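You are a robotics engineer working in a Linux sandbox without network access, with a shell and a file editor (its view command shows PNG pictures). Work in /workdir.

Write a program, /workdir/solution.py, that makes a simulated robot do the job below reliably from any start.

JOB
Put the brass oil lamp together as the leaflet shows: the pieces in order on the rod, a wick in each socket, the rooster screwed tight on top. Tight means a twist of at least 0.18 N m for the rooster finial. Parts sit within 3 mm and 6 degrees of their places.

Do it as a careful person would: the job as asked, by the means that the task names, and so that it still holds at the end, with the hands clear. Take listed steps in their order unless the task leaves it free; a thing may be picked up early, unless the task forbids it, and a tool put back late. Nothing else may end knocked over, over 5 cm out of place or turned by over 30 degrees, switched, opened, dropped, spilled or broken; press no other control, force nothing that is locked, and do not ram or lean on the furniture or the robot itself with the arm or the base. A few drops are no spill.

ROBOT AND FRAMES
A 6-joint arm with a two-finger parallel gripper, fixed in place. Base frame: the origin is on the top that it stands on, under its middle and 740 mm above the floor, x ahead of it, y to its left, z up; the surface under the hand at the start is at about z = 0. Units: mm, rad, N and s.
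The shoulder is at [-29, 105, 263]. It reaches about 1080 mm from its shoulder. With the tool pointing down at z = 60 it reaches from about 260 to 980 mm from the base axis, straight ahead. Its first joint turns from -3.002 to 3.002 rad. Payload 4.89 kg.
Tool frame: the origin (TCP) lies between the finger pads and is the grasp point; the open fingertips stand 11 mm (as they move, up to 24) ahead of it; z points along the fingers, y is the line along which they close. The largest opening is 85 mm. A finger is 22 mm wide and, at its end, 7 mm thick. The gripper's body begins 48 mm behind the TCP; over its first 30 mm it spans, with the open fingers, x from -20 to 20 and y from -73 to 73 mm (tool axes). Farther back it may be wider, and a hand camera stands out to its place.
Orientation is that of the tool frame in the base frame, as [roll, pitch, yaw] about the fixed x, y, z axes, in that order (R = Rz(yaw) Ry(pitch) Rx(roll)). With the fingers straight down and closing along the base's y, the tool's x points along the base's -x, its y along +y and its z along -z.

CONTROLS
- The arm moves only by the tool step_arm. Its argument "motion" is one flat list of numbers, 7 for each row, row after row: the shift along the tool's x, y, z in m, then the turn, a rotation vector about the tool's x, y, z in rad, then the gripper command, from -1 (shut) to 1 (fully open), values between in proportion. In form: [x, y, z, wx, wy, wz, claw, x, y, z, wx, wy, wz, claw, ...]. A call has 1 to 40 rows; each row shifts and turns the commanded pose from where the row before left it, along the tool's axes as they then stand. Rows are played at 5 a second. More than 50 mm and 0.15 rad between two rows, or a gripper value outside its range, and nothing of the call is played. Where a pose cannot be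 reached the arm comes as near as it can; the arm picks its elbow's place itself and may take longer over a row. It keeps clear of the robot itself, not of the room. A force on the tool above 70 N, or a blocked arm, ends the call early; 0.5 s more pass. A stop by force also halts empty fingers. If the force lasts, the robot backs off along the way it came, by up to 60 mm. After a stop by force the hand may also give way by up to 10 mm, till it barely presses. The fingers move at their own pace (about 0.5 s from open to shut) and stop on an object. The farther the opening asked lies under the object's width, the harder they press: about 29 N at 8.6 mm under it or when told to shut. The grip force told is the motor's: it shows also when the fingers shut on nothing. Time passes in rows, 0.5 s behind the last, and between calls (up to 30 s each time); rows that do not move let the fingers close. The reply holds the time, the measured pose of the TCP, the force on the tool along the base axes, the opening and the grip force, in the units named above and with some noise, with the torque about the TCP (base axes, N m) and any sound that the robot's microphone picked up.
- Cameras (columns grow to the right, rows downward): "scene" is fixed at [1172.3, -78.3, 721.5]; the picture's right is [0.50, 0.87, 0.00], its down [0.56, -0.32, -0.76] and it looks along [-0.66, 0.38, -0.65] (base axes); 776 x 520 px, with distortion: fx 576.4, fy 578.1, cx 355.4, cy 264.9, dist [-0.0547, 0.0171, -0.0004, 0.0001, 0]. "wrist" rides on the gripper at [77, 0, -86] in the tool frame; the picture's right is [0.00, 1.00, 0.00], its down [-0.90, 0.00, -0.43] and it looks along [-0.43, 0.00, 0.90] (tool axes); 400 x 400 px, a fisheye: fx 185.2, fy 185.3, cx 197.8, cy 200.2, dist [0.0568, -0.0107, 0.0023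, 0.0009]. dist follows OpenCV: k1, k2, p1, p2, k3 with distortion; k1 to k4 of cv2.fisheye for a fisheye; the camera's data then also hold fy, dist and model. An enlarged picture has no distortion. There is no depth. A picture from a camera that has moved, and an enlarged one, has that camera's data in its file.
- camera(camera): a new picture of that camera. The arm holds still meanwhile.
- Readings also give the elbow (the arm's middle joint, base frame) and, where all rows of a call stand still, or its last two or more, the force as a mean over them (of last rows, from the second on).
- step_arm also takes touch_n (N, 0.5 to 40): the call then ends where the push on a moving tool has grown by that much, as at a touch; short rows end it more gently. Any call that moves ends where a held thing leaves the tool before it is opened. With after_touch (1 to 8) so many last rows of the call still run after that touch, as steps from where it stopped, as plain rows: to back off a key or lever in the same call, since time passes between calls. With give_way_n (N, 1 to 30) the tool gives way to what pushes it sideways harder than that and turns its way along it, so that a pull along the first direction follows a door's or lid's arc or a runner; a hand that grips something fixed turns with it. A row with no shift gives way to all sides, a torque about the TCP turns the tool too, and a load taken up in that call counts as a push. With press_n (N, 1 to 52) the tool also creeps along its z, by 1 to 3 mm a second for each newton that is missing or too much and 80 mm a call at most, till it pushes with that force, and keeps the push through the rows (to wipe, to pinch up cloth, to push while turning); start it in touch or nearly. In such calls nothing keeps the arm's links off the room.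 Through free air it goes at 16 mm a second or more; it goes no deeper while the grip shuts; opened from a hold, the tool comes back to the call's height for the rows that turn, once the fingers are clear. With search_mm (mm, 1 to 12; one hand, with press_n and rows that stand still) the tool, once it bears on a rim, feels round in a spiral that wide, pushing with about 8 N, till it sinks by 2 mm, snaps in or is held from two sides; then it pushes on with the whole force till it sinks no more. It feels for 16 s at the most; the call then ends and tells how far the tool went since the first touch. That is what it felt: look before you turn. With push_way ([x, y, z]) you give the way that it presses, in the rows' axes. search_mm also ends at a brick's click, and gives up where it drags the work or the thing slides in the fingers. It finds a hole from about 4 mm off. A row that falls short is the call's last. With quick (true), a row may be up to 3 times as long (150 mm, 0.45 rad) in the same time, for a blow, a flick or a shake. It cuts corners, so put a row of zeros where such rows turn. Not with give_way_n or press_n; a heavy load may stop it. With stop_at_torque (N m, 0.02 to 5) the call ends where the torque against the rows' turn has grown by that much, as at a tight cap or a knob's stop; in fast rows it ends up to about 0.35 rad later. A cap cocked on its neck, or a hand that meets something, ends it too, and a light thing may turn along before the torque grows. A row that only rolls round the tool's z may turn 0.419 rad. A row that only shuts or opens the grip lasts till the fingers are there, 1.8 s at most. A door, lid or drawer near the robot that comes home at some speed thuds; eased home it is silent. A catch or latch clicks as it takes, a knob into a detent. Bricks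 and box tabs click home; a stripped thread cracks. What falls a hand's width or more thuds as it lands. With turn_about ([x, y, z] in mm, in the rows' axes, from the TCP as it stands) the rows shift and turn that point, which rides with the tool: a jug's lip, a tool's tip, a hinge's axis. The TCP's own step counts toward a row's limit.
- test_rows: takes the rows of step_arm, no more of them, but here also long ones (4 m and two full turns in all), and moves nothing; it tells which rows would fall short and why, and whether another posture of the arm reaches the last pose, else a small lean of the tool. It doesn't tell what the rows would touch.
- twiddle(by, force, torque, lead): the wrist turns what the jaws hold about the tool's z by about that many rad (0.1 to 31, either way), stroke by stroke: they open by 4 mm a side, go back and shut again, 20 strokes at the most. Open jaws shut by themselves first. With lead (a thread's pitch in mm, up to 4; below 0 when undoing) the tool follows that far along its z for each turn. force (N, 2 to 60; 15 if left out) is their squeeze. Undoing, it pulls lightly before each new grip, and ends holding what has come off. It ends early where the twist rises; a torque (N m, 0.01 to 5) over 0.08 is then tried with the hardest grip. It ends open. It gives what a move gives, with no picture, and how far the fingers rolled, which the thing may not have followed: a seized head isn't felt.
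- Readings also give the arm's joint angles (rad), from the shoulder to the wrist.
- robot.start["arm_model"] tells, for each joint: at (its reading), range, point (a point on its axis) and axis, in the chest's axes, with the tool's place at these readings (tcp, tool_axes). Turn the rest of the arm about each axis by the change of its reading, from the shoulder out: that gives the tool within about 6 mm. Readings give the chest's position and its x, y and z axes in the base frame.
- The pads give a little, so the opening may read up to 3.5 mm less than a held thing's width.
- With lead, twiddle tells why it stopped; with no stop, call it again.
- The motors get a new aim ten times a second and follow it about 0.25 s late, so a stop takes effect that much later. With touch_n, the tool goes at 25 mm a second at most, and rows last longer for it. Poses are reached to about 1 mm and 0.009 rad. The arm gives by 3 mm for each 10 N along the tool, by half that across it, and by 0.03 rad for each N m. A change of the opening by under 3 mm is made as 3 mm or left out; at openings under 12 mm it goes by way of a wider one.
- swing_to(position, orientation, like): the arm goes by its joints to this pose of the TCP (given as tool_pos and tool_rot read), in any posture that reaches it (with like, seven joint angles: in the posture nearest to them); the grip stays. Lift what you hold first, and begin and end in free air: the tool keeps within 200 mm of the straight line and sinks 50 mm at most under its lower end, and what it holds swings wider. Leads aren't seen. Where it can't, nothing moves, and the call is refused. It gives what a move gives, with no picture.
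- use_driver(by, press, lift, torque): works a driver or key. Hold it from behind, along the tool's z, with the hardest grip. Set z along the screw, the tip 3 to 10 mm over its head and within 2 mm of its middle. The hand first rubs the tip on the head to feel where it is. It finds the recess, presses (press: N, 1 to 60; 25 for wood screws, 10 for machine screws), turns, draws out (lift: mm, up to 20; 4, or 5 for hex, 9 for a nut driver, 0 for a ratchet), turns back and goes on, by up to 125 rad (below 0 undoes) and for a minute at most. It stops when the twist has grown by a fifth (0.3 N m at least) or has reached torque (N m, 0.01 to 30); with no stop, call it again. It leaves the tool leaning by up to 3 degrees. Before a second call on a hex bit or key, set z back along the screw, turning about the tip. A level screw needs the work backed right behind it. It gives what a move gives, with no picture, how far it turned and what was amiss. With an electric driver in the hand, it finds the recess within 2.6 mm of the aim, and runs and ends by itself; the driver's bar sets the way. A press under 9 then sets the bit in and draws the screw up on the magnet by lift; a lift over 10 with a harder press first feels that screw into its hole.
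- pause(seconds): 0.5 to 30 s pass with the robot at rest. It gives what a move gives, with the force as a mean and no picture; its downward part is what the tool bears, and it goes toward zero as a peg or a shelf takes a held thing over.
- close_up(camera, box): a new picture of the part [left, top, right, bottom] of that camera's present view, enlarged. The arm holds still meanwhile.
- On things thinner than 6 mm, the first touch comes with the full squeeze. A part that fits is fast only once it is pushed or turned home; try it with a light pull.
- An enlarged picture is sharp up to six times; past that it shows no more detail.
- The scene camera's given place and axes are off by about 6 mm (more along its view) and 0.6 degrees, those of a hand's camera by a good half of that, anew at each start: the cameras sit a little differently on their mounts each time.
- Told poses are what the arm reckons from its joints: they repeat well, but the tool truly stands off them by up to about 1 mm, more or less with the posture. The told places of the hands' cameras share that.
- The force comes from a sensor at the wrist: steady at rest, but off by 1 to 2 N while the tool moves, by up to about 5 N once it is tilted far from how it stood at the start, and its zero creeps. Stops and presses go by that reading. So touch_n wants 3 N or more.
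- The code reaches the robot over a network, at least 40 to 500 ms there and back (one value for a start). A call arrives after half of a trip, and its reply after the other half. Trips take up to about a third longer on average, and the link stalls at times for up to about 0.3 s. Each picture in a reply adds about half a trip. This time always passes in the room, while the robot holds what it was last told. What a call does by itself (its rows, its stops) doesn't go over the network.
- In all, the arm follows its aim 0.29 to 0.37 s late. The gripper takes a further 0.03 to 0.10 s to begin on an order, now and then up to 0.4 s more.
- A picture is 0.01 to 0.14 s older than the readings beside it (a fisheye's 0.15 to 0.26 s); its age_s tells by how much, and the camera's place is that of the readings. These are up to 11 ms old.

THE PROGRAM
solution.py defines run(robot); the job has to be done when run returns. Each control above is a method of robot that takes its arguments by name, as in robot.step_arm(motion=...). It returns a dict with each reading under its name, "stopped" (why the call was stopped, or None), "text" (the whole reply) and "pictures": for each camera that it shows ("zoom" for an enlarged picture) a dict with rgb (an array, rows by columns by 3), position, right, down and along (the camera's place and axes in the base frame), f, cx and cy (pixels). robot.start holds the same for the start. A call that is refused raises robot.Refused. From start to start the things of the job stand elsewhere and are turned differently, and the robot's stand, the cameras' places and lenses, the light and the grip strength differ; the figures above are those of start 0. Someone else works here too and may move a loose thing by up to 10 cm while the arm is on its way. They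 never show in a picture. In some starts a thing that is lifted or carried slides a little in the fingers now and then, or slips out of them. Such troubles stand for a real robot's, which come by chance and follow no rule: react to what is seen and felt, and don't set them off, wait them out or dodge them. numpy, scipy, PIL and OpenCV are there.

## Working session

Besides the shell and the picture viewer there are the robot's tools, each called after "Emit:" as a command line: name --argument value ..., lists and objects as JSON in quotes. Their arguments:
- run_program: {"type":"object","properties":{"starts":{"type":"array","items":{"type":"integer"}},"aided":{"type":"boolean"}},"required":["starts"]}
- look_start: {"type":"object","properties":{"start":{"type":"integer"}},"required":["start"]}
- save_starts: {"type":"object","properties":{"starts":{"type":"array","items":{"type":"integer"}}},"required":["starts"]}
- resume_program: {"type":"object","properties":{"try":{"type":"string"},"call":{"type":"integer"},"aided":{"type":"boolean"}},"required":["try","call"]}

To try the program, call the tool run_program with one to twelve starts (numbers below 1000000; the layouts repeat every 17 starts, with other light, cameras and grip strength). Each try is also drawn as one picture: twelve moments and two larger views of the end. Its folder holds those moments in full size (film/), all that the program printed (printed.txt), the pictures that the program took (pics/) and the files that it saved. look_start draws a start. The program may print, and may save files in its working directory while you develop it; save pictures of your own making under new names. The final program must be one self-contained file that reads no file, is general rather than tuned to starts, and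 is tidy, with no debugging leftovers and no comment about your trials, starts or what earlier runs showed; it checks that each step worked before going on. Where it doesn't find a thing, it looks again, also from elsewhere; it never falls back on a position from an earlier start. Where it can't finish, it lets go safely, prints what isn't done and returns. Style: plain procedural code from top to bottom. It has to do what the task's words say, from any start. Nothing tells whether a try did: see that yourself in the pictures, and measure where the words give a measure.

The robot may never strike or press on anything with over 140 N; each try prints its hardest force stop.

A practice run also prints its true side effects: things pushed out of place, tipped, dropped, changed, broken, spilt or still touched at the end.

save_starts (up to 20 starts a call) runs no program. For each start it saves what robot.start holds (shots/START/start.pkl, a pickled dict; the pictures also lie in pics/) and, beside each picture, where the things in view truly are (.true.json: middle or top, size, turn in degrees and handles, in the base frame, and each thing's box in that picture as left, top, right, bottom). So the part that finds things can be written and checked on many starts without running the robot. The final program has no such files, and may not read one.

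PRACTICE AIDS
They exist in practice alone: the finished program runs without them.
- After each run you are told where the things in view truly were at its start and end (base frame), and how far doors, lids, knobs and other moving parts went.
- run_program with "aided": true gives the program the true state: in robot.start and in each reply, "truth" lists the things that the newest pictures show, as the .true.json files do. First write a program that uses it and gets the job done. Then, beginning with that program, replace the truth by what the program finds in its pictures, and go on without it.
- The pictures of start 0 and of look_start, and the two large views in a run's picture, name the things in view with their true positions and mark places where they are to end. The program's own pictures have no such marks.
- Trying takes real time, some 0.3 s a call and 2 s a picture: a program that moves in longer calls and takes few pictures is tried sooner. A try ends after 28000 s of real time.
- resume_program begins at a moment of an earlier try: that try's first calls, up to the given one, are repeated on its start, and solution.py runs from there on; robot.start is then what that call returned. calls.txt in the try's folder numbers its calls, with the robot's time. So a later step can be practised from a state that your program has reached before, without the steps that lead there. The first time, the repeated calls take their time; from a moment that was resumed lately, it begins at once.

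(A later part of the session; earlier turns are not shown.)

View /workdir/v/m0.png

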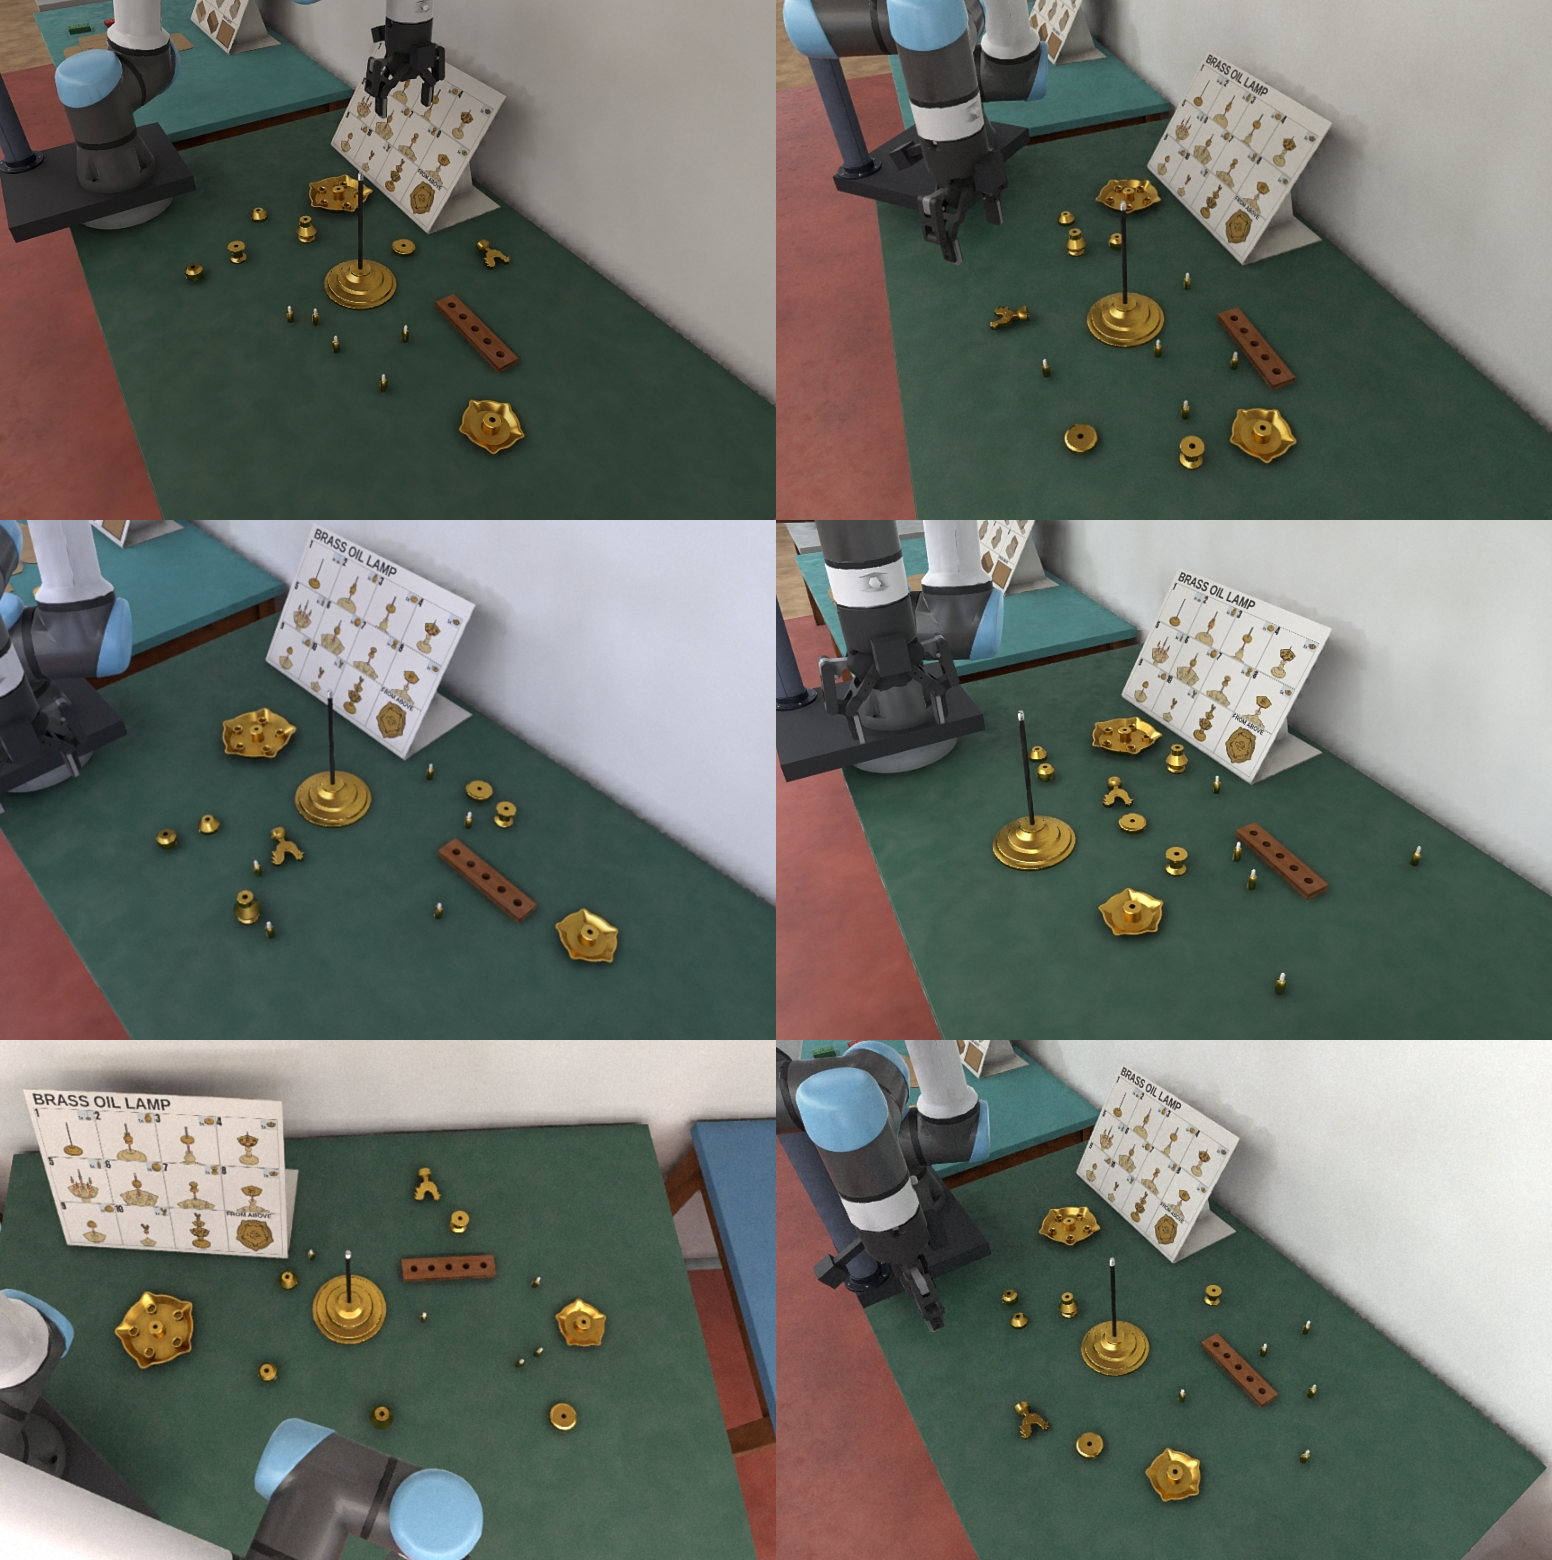

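View /workdir/v/m1.png

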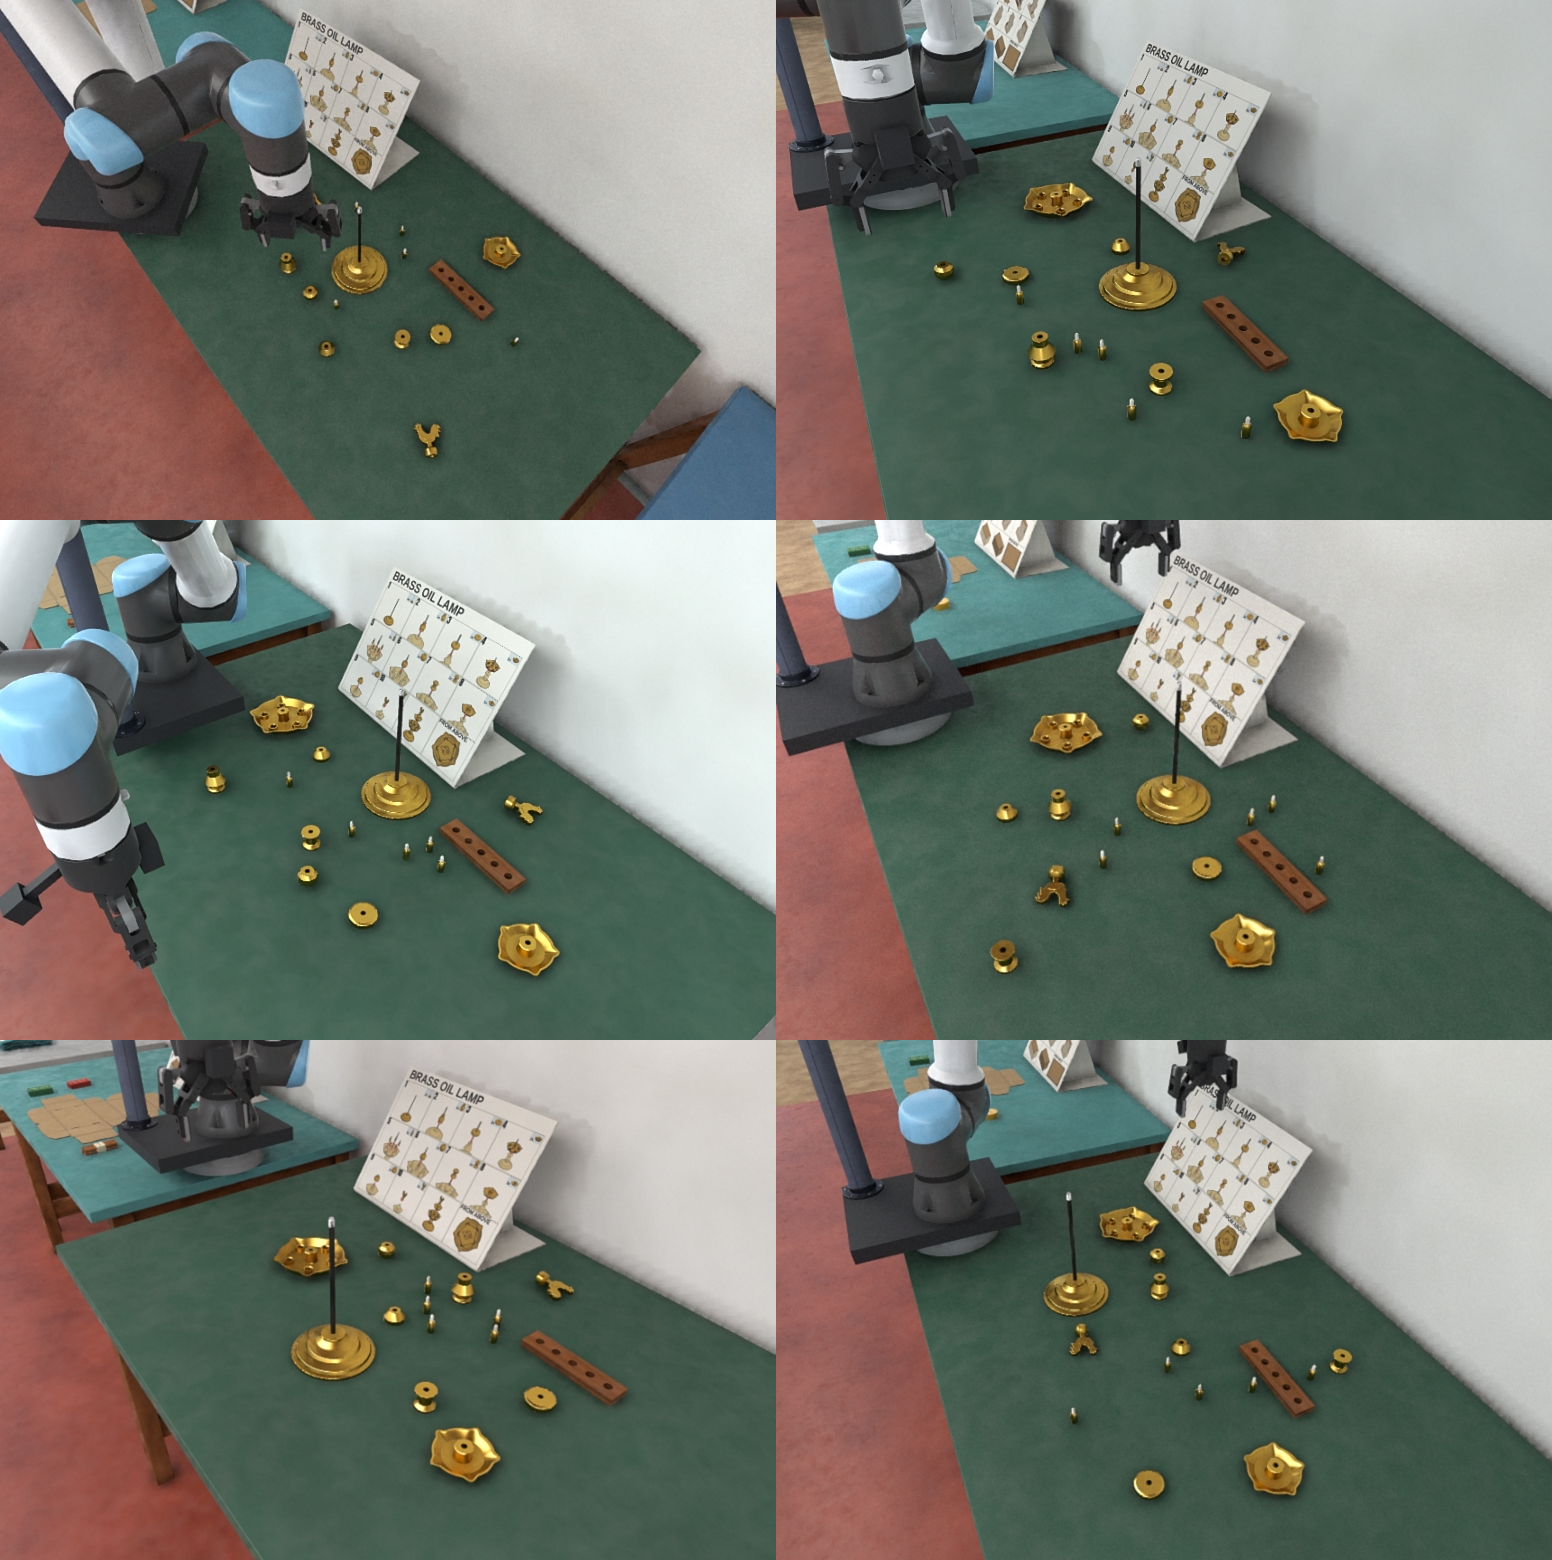

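View /workdir/v/m2.png

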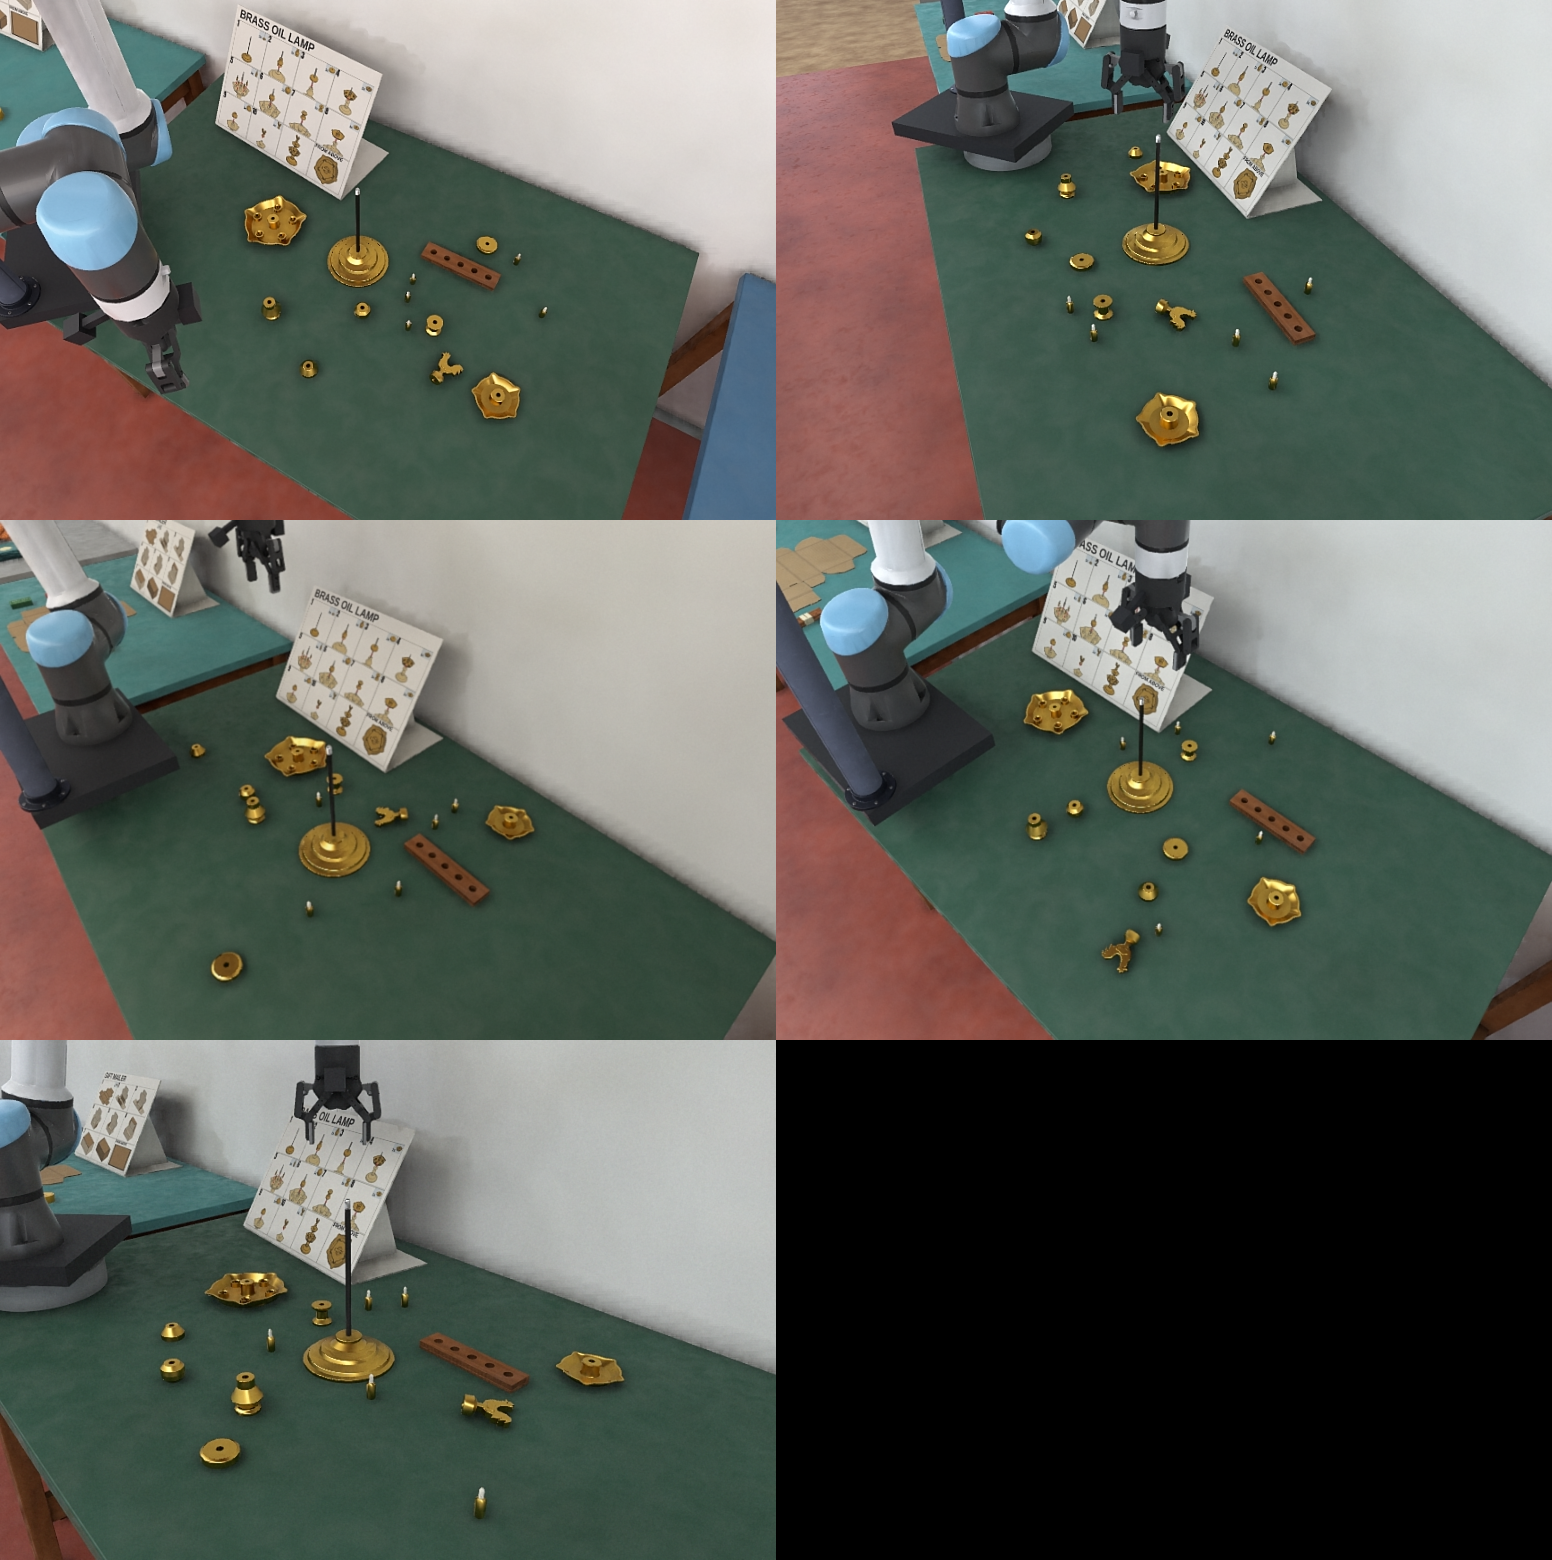

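```bash
cd /workdir; cat > solution.py <<'EOF'
import numpy as np
def run(robot):
    print([m for m in dir(robot) if not m.startswith('_')])
    tr = robot.start['truth']
    print(type(tr), tr)
    th = tr if isinstance(tr, list) else tr['things']
    for box in ([20,40,160,140],[150,40,300,140],[20,130,160,230],[150,130,300,230],[20,40,300,230]):
        r = robot.close_up(camera='scene', box=box)
        p = r['pictures']['zoom']
        print({k:(v if k!='rgb' else v.shape) for k,v in p.items()})
        print(r['text'])
EOF
```

```text
(no output)
```

Emit:
run_program --starts '[4]' --aided true

```text
start 4: the program ran to its end; ended at 1 s after 5 calls; force stops 0; side effects: none; picture: runs/002_start4/film.png
truly, at the start (base frame, mm): oil lamp foot middle [612.0, -185.0, 119.0], turned -41.0 degrees; tall baluster middle [500.0, -358.0, 24.0], turned 35.0 degrees; flat lamp collar middle [708.0, -588.0, 7.0], turned 106.0 degrees; large oil dish middle [359.0, 39.0, 14.0], turned 82.0 degrees; ball bead middle [428.0, -161.0, 13.0], turned -89.0 degrees; waisted baluster middle [875.0, -226.0, 16.0], turned 50.0 degrees; small oil dish middle [868.0, -517.0, 12.0], turned 59.0 degrees; cone bead middle [578.0, -65.0, 10.0], turned 39.0 degrees; lamp wick middle [769.0, -488.0, 18.0], turned 79.0 degrees; lamp wick middle [873.0, -408.0, 18.0], turned 175.0 degrees; lamp wick middle [641.0, -66.0, 18.0], turned -43.0 degrees; lamp wick middle [731.0, -476.0, 18.0], turned 41.0 degrees; lamp wick middle [685.0, -298.0, 18.0], turned 155.0 degrees; rooster finial middle [896.0, -127.0, 10.0], turned -41.0 degrees
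truly, at the end (base frame, mm): oil lamp foot middle [612.0, -185.0, 119.0], turned -41.0 degrees; tall baluster middle [500.0, -358.0, 24.0], turned 35.0 degrees; flat lamp collar middle [708.0, -588.0, 7.0], turned 106.0 degrees; large oil dish middle [359.0, 39.0, 14.0], turned 82.0 degrees; ball bead middle [428.0, -161.0, 13.0], turned -89.0 degrees; waisted baluster middle [875.0, -226.0, 16.0], turned 50.0 degrees; small oil dish middle [868.0, -517.0, 12.0], turned 59.0 degrees; cone bead middle [578.0, -65.0, 10.0], turned 39.0 degrees; lamp wick middle [769.0, -488.0, 18.0], turned 79.0 degrees; lamp wick middle [873.0, -408.0, 18.0], turned 175.0 degrees; lamp wick middle [641.0, -66.0, 18.0], turned -43.0 degrees; lamp wick middle [731.0, -476.0, 18.0], turned 41.0 degrees; lamp wick middle [685.0, -298.0, 18.0], turned 155.0 degrees; rooster finial middle [896.0, -127.0, 10.0], turned -41.0 degrees
ot_top_z': [0.0, 23.0]}, {'name': 'cone bead', 'centre': [578.0, -65.0, 10.0], 'size': [36.0, 36.0, 20.0], 'yaw': 39.0, 'tilt': 0, 'foot_top_z': [0.0, 20.0]}, {'name': 'lamp wick', 'centre': [769.0, -488.0, 18.0], 'size': [12.0, 12.0, 36.0], 'yaw': 79.0, 'tilt': 0, 'foot_top_z': [0.0, 36.0]}, {'name': 'lamp wick', 'centre': [873.0, -408.0, 18.0], 'size': [12.0, 12.0, 36.0], 'yaw': 175.0, 'tilt': 0, 'foot_top_z': [0.0, 36.0]}, {'name': 'lamp wick', 'centre': [641.0, -66.0, 18.0], 'size': [12.0, 12.0, 36.0], 'yaw': -43.0, 'tilt': 0, 'foot_top_z': [0.0, 36.0]}, {'name': 'lamp wick', 'centre': [731.0, -476.0, 18.0], 'size': [12.0, 12.0, 36.0], 'yaw': 41.0, 'tilt': 0, 'foot_top_z': [0.0, 36.0]}, {'name': 'lamp wick', 'centre': [685.0, -298.0, 18.0], 'size': [12.0, 12.0, 36.0], 'yaw': 155.0, 'tilt': 0, 'foot_top_z': [0.0, 36.0]}, {'name': 'rooster finial', 'centre':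 [896.0, -127.0, 10.0], 'size': [53.0, 26.0, 64.0], 'yaw': -41.0, 'tilt': 99, 'foot_top_z': [-9.0, 28.0]}]
{'position': array([ 314.5, -464.6, 1093.7]), 'right': array([ 0.6731, -0.7395,  0.    ]), 'down': array([-0.692 , -0.6299, -0.3527]), 'along': array([ 0.2608,  0.2374, -0.9357]), 'f': 3261.4, 'cx': 1743.7, 'cy': 1150.2, 'age_s': 0.082, 'rgb': (519, 776, 3)}
5.03 times; it has an f, cx and cy of its own
{'position': array([ 314.5, -464.6, 1093.7]), 'right': array([ 0.6731, -0.7395,  0.    ]), 'down': array([-0.692 , -0.6299, -0.3527]), 'along': array([ 0.2608,  0.2374, -0.9357]), 'f': 3301.5, 'cx': 1058.7, 'cy': 1155.2, 'age_s': 0.102, 'rgb': (519, 776, 3)}
5.10 times; it has an f, cx and cy of its own
{'position': array([ 314.5, -464.6, 1093.7]), 'right': array([ 0.6731, -0.7395,  0.    ]), 'down': array([-0.692 , -0.6299, -0.3527]), 'along': array([ 0.2608,  0.2374, -0.9357]), 'f': 3310.3, 'cx': 1760.3, 'cy': 697.9, 'age_s': 0.075, 'rgb': (519, 776, 3)}
5.11 times; it has an f, cx and cy of its own
{'position': array([ 314.5, -464.6, 1093.7]), 'right': array([ 0.6731, -0.7395,  0.    ]), 'down': array([-0.692 , -0.6299, -0.3527]), 'along': array([ 0.2608,  0.2374, -0.9357]), 'f': 3319.1, 'cx': 1059.9, 'cy': 696.1, 'age_s': 0.095, 'rgb': (519, 776, 3)}
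5.12 times; it has an f, cx and cy of its own
{'position': array([ 314.5, -464.6, 1093.7]), 'right': array([ 0.6731, -0.7395,  0.    ]), 'down': array([-0.692 , -0.6299, -0.3527]), 'along': array([ 0.2608,  0.2374, -0.9357]), 'f': 1737.8, 'cx': 920.8, 'cy': 612.8, 'age_s': 0.102, 'rgb': (519, 776, 3)}
2.68 times; it has an f, cx and cy of its own
```

```bash
cd /workdir; ls -R runs/002_start4; cat runs/002_start4/calls.txt; head -c 600 runs/002_start4/printed.txt; python3 -c "
import cv2,numpy as np,glob
f=sorted(glob.glob('runs/002_start4/pics/*zoom*.png'))
print(f)
ims=[cv2.imread(x) for x in f]
cv2.imwrite('v/a.png',np.vstack([np.hstack(ims[0:2]),np.hstack(ims[2:4])]))
"
```

```text
runs/002_start4:
calls.txt
film
film.png
pics
printed.txt
solution.py

runs/002_start4/film:
00_0s.png
01_0s.png
02_0s.png
03_0s.png
04_0s.png
05_0s.png
06_1s.png
07_1s.png
08_1s.png
09_1s.png
10_1s.png
11_1s.png

runs/002_start4/pics:
000_scene.json
000_scene.png
000_wrist.json
000_wrist.png
001_zoom.json
001_zoom.png
002_zoom.json
002_zoom.png
003_zoom.json
003_zoom.png
004_zoom.json
004_zoom.png
005_zoom.json
005_zoom.png
1 0.1 s close_up
2 0.3 s close_up
3 0.6 s close_up
4 0.8 s close_up
5 1.0 s close_up
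['Refused', 'start']
<class 'list'> [{'name': 'oil lamp foot', 'centre': [612.0, -185.0, 119.0], 'size': [132.0, 132.0, 239.0], 'yaw': -41.0, 'tilt': 0, 'foot_top_z': [0.0, 239.0]}, {'name': 'tall baluster', 'centre': [500.0, -358.0, 24.0], 'size': [42.0, 42.0, 48.0], 'yaw': 35.0, 'tilt': 0, 'foot_top_z': [0.0, 48.0]}, {'name': 'flat lamp collar', 'centre': [708.0, -588.0, 7.0], 'size': [46.0, 46.0, 13.0], 'yaw': 106.0, 'tilt': 0, 'foot_top_z': [0.0, 13.0]}, {'name': 'large oil dish', 'centre': [359.0, 39.0, 14.0], 'size': [142.0, 139.0, 27.0], 'yaw': 82.0, 'tilt': 0, 'foot_top_z': [0.0, 27.0]['runs/002_start4/pics/001_zoom.png', 'runs/002_start4/pics/002_zoom.png', 'runs/002_start4/pics/003_zoom.png', 'runs/002_start4/pics/004_zoom.png', 'runs/002_start4/pics/005_zoom.png']
```

View /workdir/v/a.png

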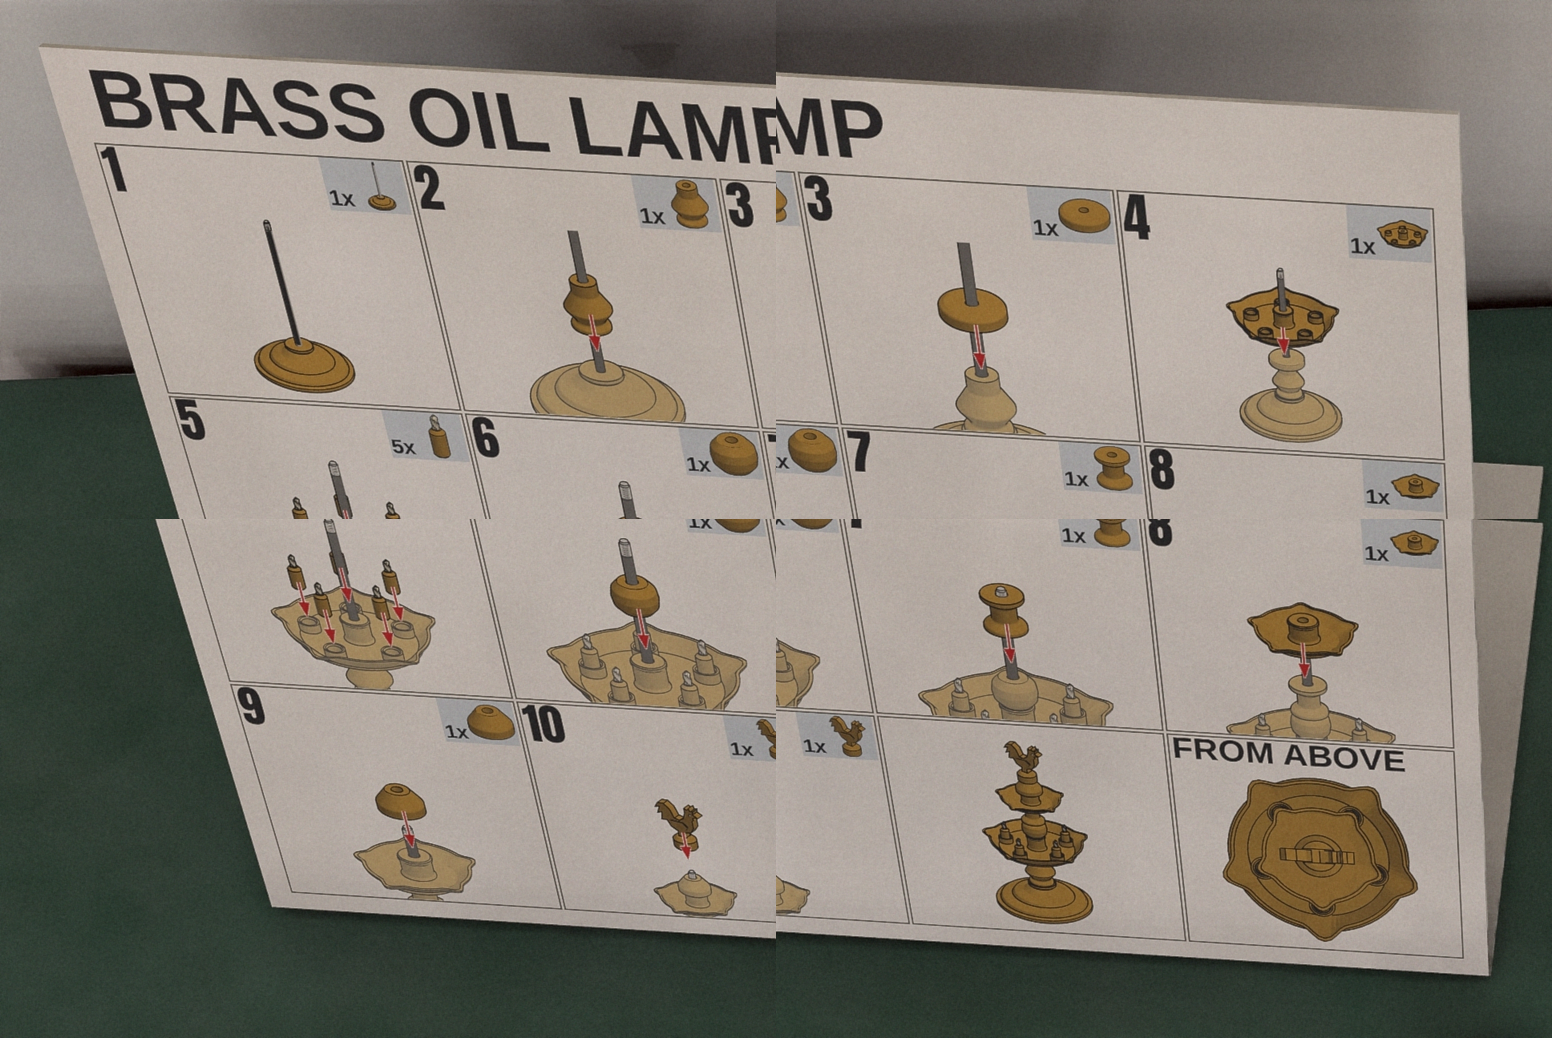

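```bash
cd /workdir; cat > solution.py <<'EOF'
import numpy as np, cv2
def proj(p, X):
    d = np.array(X,float)-p['position']
    z = d@p['along']
    x,y = d@p['right']/z, d@p['down']/z
    r2=x*x+y*y; k=p['dist']
    s=1+k[0]*r2+k[1]*r2*r2
    return p['cx']+p['f']*x*s, p['cy']+p['fy']*y*s
def run(robot):
    th = robot.start['truth']
    p = robot.start['pictures']['scene']
    seen=set()
    for t in th:
        if t['name'] in seen or 'leaf' in t['name']: continue
        seen.add(t['name'])
        cs=[t['centre']]
        if 'foot' in t['name']:
            cs=[t['centre'][:2]+[20], t['centre'][:2]+[220]]
        for c in cs:
            u,v = proj(p,c)
            r = robot.close_up(camera='scene', box=[int(u-64),int(v-43),int(u+64),int(v+43)])
            print(t['name'], r['text'])
    if abs(p['position'][0]-314.5)<1:
        r = robot.close_up(camera='scene', box=[170,150,300,236])
    else:
        r = robot.close_up(camera='scene', box=[220,60,460,250])
EOF
```

```text
(no output)
```

Emit:
run_program --starts '[16,4]' --aided true

```text
start 16: the program ran to its end; ended at 7 s after 12 calls; force stops 0; side effects: none; picture: runs/003_start16/film.png
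truly, at the start (base frame, mm): oil lamp foot middle [230.0, 580.0, 119.0], turned 46.0 degrees; tall baluster middle [367.0, 461.0, 24.0], turned -143.0 degrees; flat lamp collar middle [467.0, 452.0, 7.0], turned -169.0 degrees; large oil dish middle [16.0, 379.0, 14.0], turned 25.0 degrees; ball bead middle [301.0, 342.0, 13.0], turned -28.0 degrees; waisted baluster middle [112.0, 527.0, 16.0], turned -75.0 degrees; small oil dish middle [255.0, 922.0, 12.0], turned 140.0 degrees; cone bead middle [178.0, 301.0, 10.0], turned 31.0 degrees; lamp wick middle [60.0, 599.0, 18.0], turned 139.0 degrees; lamp wick middle [42.0, 660.0, 18.0], turned 46.0 degrees; lamp wick middle [212.0, 463.0, 18.0], turned 33.0 degrees; lamp wick middle [329.0, 618.0, 18.0], turned -159.0 degrees; lamp wick middle [541.0, 739.0, 18.0], turned -142.0 degrees; rooster finial middle [363.0, 766.0, 10.0], turned 176.0 degrees; lamp leaflet middle [-258.0, 496.0, 133.0], turned 39.0 degrees
truly, at the end (base frame, mm): oil lamp foot middle [230.0, 580.0, 119.0], turned 46.0 degrees; tall baluster middle [367.0, 461.0, 24.0], turned -143.0 degrees; flat lamp collar middle [467.0, 452.0, 7.0], turned -169.0 degrees; large oil dish middle [16.0, 379.0, 14.0], turned 25.0 degrees; ball bead middle [301.0, 342.0, 13.0], turned -28.0 degrees; waisted baluster middle [112.0, 527.0, 16.0], turned -75.0 degrees; small oil dish middle [255.0, 922.0, 12.0], turned 140.0 degrees; cone bead middle [178.0, 301.0, 10.0], turned 31.0 degrees; lamp wick middle [60.0, 599.0, 18.0], turned 139.0 degrees; lamp wick middle [42.0, 660.0, 18.0], turned 46.0 degrees; lamp wick middle [212.0, 463.0, 18.0], turned 33.0 degrees; lamp wick middle [329.0, 618.0, 18.0], turned -159.0 degrees; lamp wick middle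 [541.0, 739.0, 18.0], turned -142.0 degrees; rooster finial middle [363.0, 766.0, 10.0], turned 176.0 degrees; lamp leaflet middle [-258.0, 496.0, 133.0], turned 39.0 degrees
oil lamp foot 6.05 times; it has an f, cx and cy of its own
oil lamp foot 6.03 times; it has an f, cx and cy of its own
tall baluster 6.00 times; it has an f, cx and cy of its own
flat lamp collar 5.95 times; it has an f, cx and cy of its own
large oil dish 6.03 times; it has an f, cx and cy of its own
ball bead 5.97 times; it has an f, cx and cy of its own
waisted baluster 6.05 times; it has an f, cx and cy of its own
small oil dish 5.92 times; it has an f, cx and cy of its own
cone bead 5.98 times; it has an f, cx and cy of its own
lamp wick 6.05 times; it has an f, cx and cy of its own
rooster finial 5.98 times; it has an f, cx and cy of its own

start 4: the program ran to its end; ended at 3 s after 12 calls; force stops 0; side effects: none; picture: runs/003_start4/film.png
truly, at the start (base frame, mm): oil lamp foot middle [612.0, -185.0, 119.0], turned -41.0 degrees; tall baluster middle [500.0, -358.0, 24.0], turned 35.0 degrees; flat lamp collar middle [708.0, -588.0, 7.0], turned 106.0 degrees; large oil dish middle [359.0, 39.0, 14.0], turned 82.0 degrees; ball bead middle [428.0, -161.0, 13.0], turned -89.0 degrees; waisted baluster middle [875.0, -226.0, 16.0], turned 50.0 degrees; small oil dish middle [868.0, -517.0, 12.0], turned 59.0 degrees; cone bead middle [578.0, -65.0, 10.0], turned 39.0 degrees; lamp wick middle [769.0, -488.0, 18.0], turned 79.0 degrees; lamp wick middle [873.0, -408.0, 18.0], turned 175.0 degrees; lamp wick middle [641.0, -66.0, 18.0], turned -43.0 degrees; lamp wick middle [731.0, -476.0, 18.0], turned 41.0 degrees; lamp wick middle [685.0, -298.0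, 18.0], turned 155.0 degrees; rooster finial middle [896.0, -127.0, 10.0], turned -41.0 degrees
truly, at the end (base frame, mm): oil lamp foot middle [612.0, -185.0, 119.0], turned -41.0 degrees; tall baluster middle [500.0, -358.0, 24.0], turned 35.0 degrees; flat lamp collar middle [708.0, -588.0, 7.0], turned 106.0 degrees; large oil dish middle [359.0, 39.0, 14.0], turned 82.0 degrees; ball bead middle [428.0, -161.0, 13.0], turned -89.0 degrees; waisted baluster middle [875.0, -226.0, 16.0], turned 50.0 degrees; small oil dish middle [868.0, -517.0, 12.0], turned 59.0 degrees; cone bead middle [578.0, -65.0, 10.0], turned 39.0 degrees; lamp wick middle [769.0, -488.0, 18.0], turned 79.0 degrees; lamp wick middle [873.0, -408.0, 18.0], turned 175.0 degrees; lamp wick middle [641.0, -66.0, 18.0], turned -43.0 degrees; lamp wick middle [731.0, -476.0, 18.0], turned 41.0 degrees; lamp wick middle [685.0, -298.0, 18.0], turned 155.0 degrees; rooster finial middle [896.0, -127.0, 10.0], turned -41.0 degrees
oil lamp foot 6.05 times; it has an f, cx and cy of its own
oil lamp foot 6.05 times; it has an f, cx and cy of its own
tall baluster 6.02 times; it has an f, cx and cy of its own
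flat lamp collar 5.93 times; it has an f, cx and cy of its own
large oil dish 5.97 times; it has an f, cx and cy of its own
ball bead 6.02 times; it has an f, cx and cy of its own
waisted baluster 6.02 times; it has an f, cx and cy of its own
small oil dish 5.93 times; it has an f, cx and cy of its own
cone bead 6.05 times; it has an f, cx and cy of its own
lamp wick 5.97 times; it has an f, cx and cy of its own
rooster finial 6.00 times; it has an f, cx and cy of its own
```

```bash
cd /workdir; cat > mont.py <<'EOF'
import cv2,numpy as np,sys,glob
def mont(files,out,cols=3,size=None,crop=None):
    ims=[cv2.imread(x) if isinstance(x,str) else x for x in files]
    if crop: ims=[i[crop[1]:crop[3],crop[0]:crop[2]] for i in ims]
    if size is None: size=(ims[0].shape[1],ims[0].shape[0])
    res=[]
    for i in ims:
        s=min(size[0]/i.shape[1],size[1]/i.shape[0])
        j=cv2.resize(i,(int(i.shape[1]*s),int(i.shape[0]*s)),interpolation=cv2.INTER_AREA if s<1 else cv2.INTER_CUBIC)
        c=np.zeros((size[1],size[0],3),np.uint8); c[:j.shape[0],:j.shape[1]]=j; res.append(c)
    while len(res)%cols: res.append(np.zeros_like(res[0]))
    cv2.imwrite(out,np.vstack([np.hstack(res[i:i+cols]) for i in range(0,len(res),cols)]))
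EOF
python3 -c "
from mont import *
mont(sorted(glob.glob('runs/003_start16/pics/*zoom*.png')),'v/a.png',3,(640,430))
mont(sorted(glob.glob('runs/003_start4/pics/*zoom*.png')),'v/b.png',3,(640,430))
"
```

```text
(no output)
```

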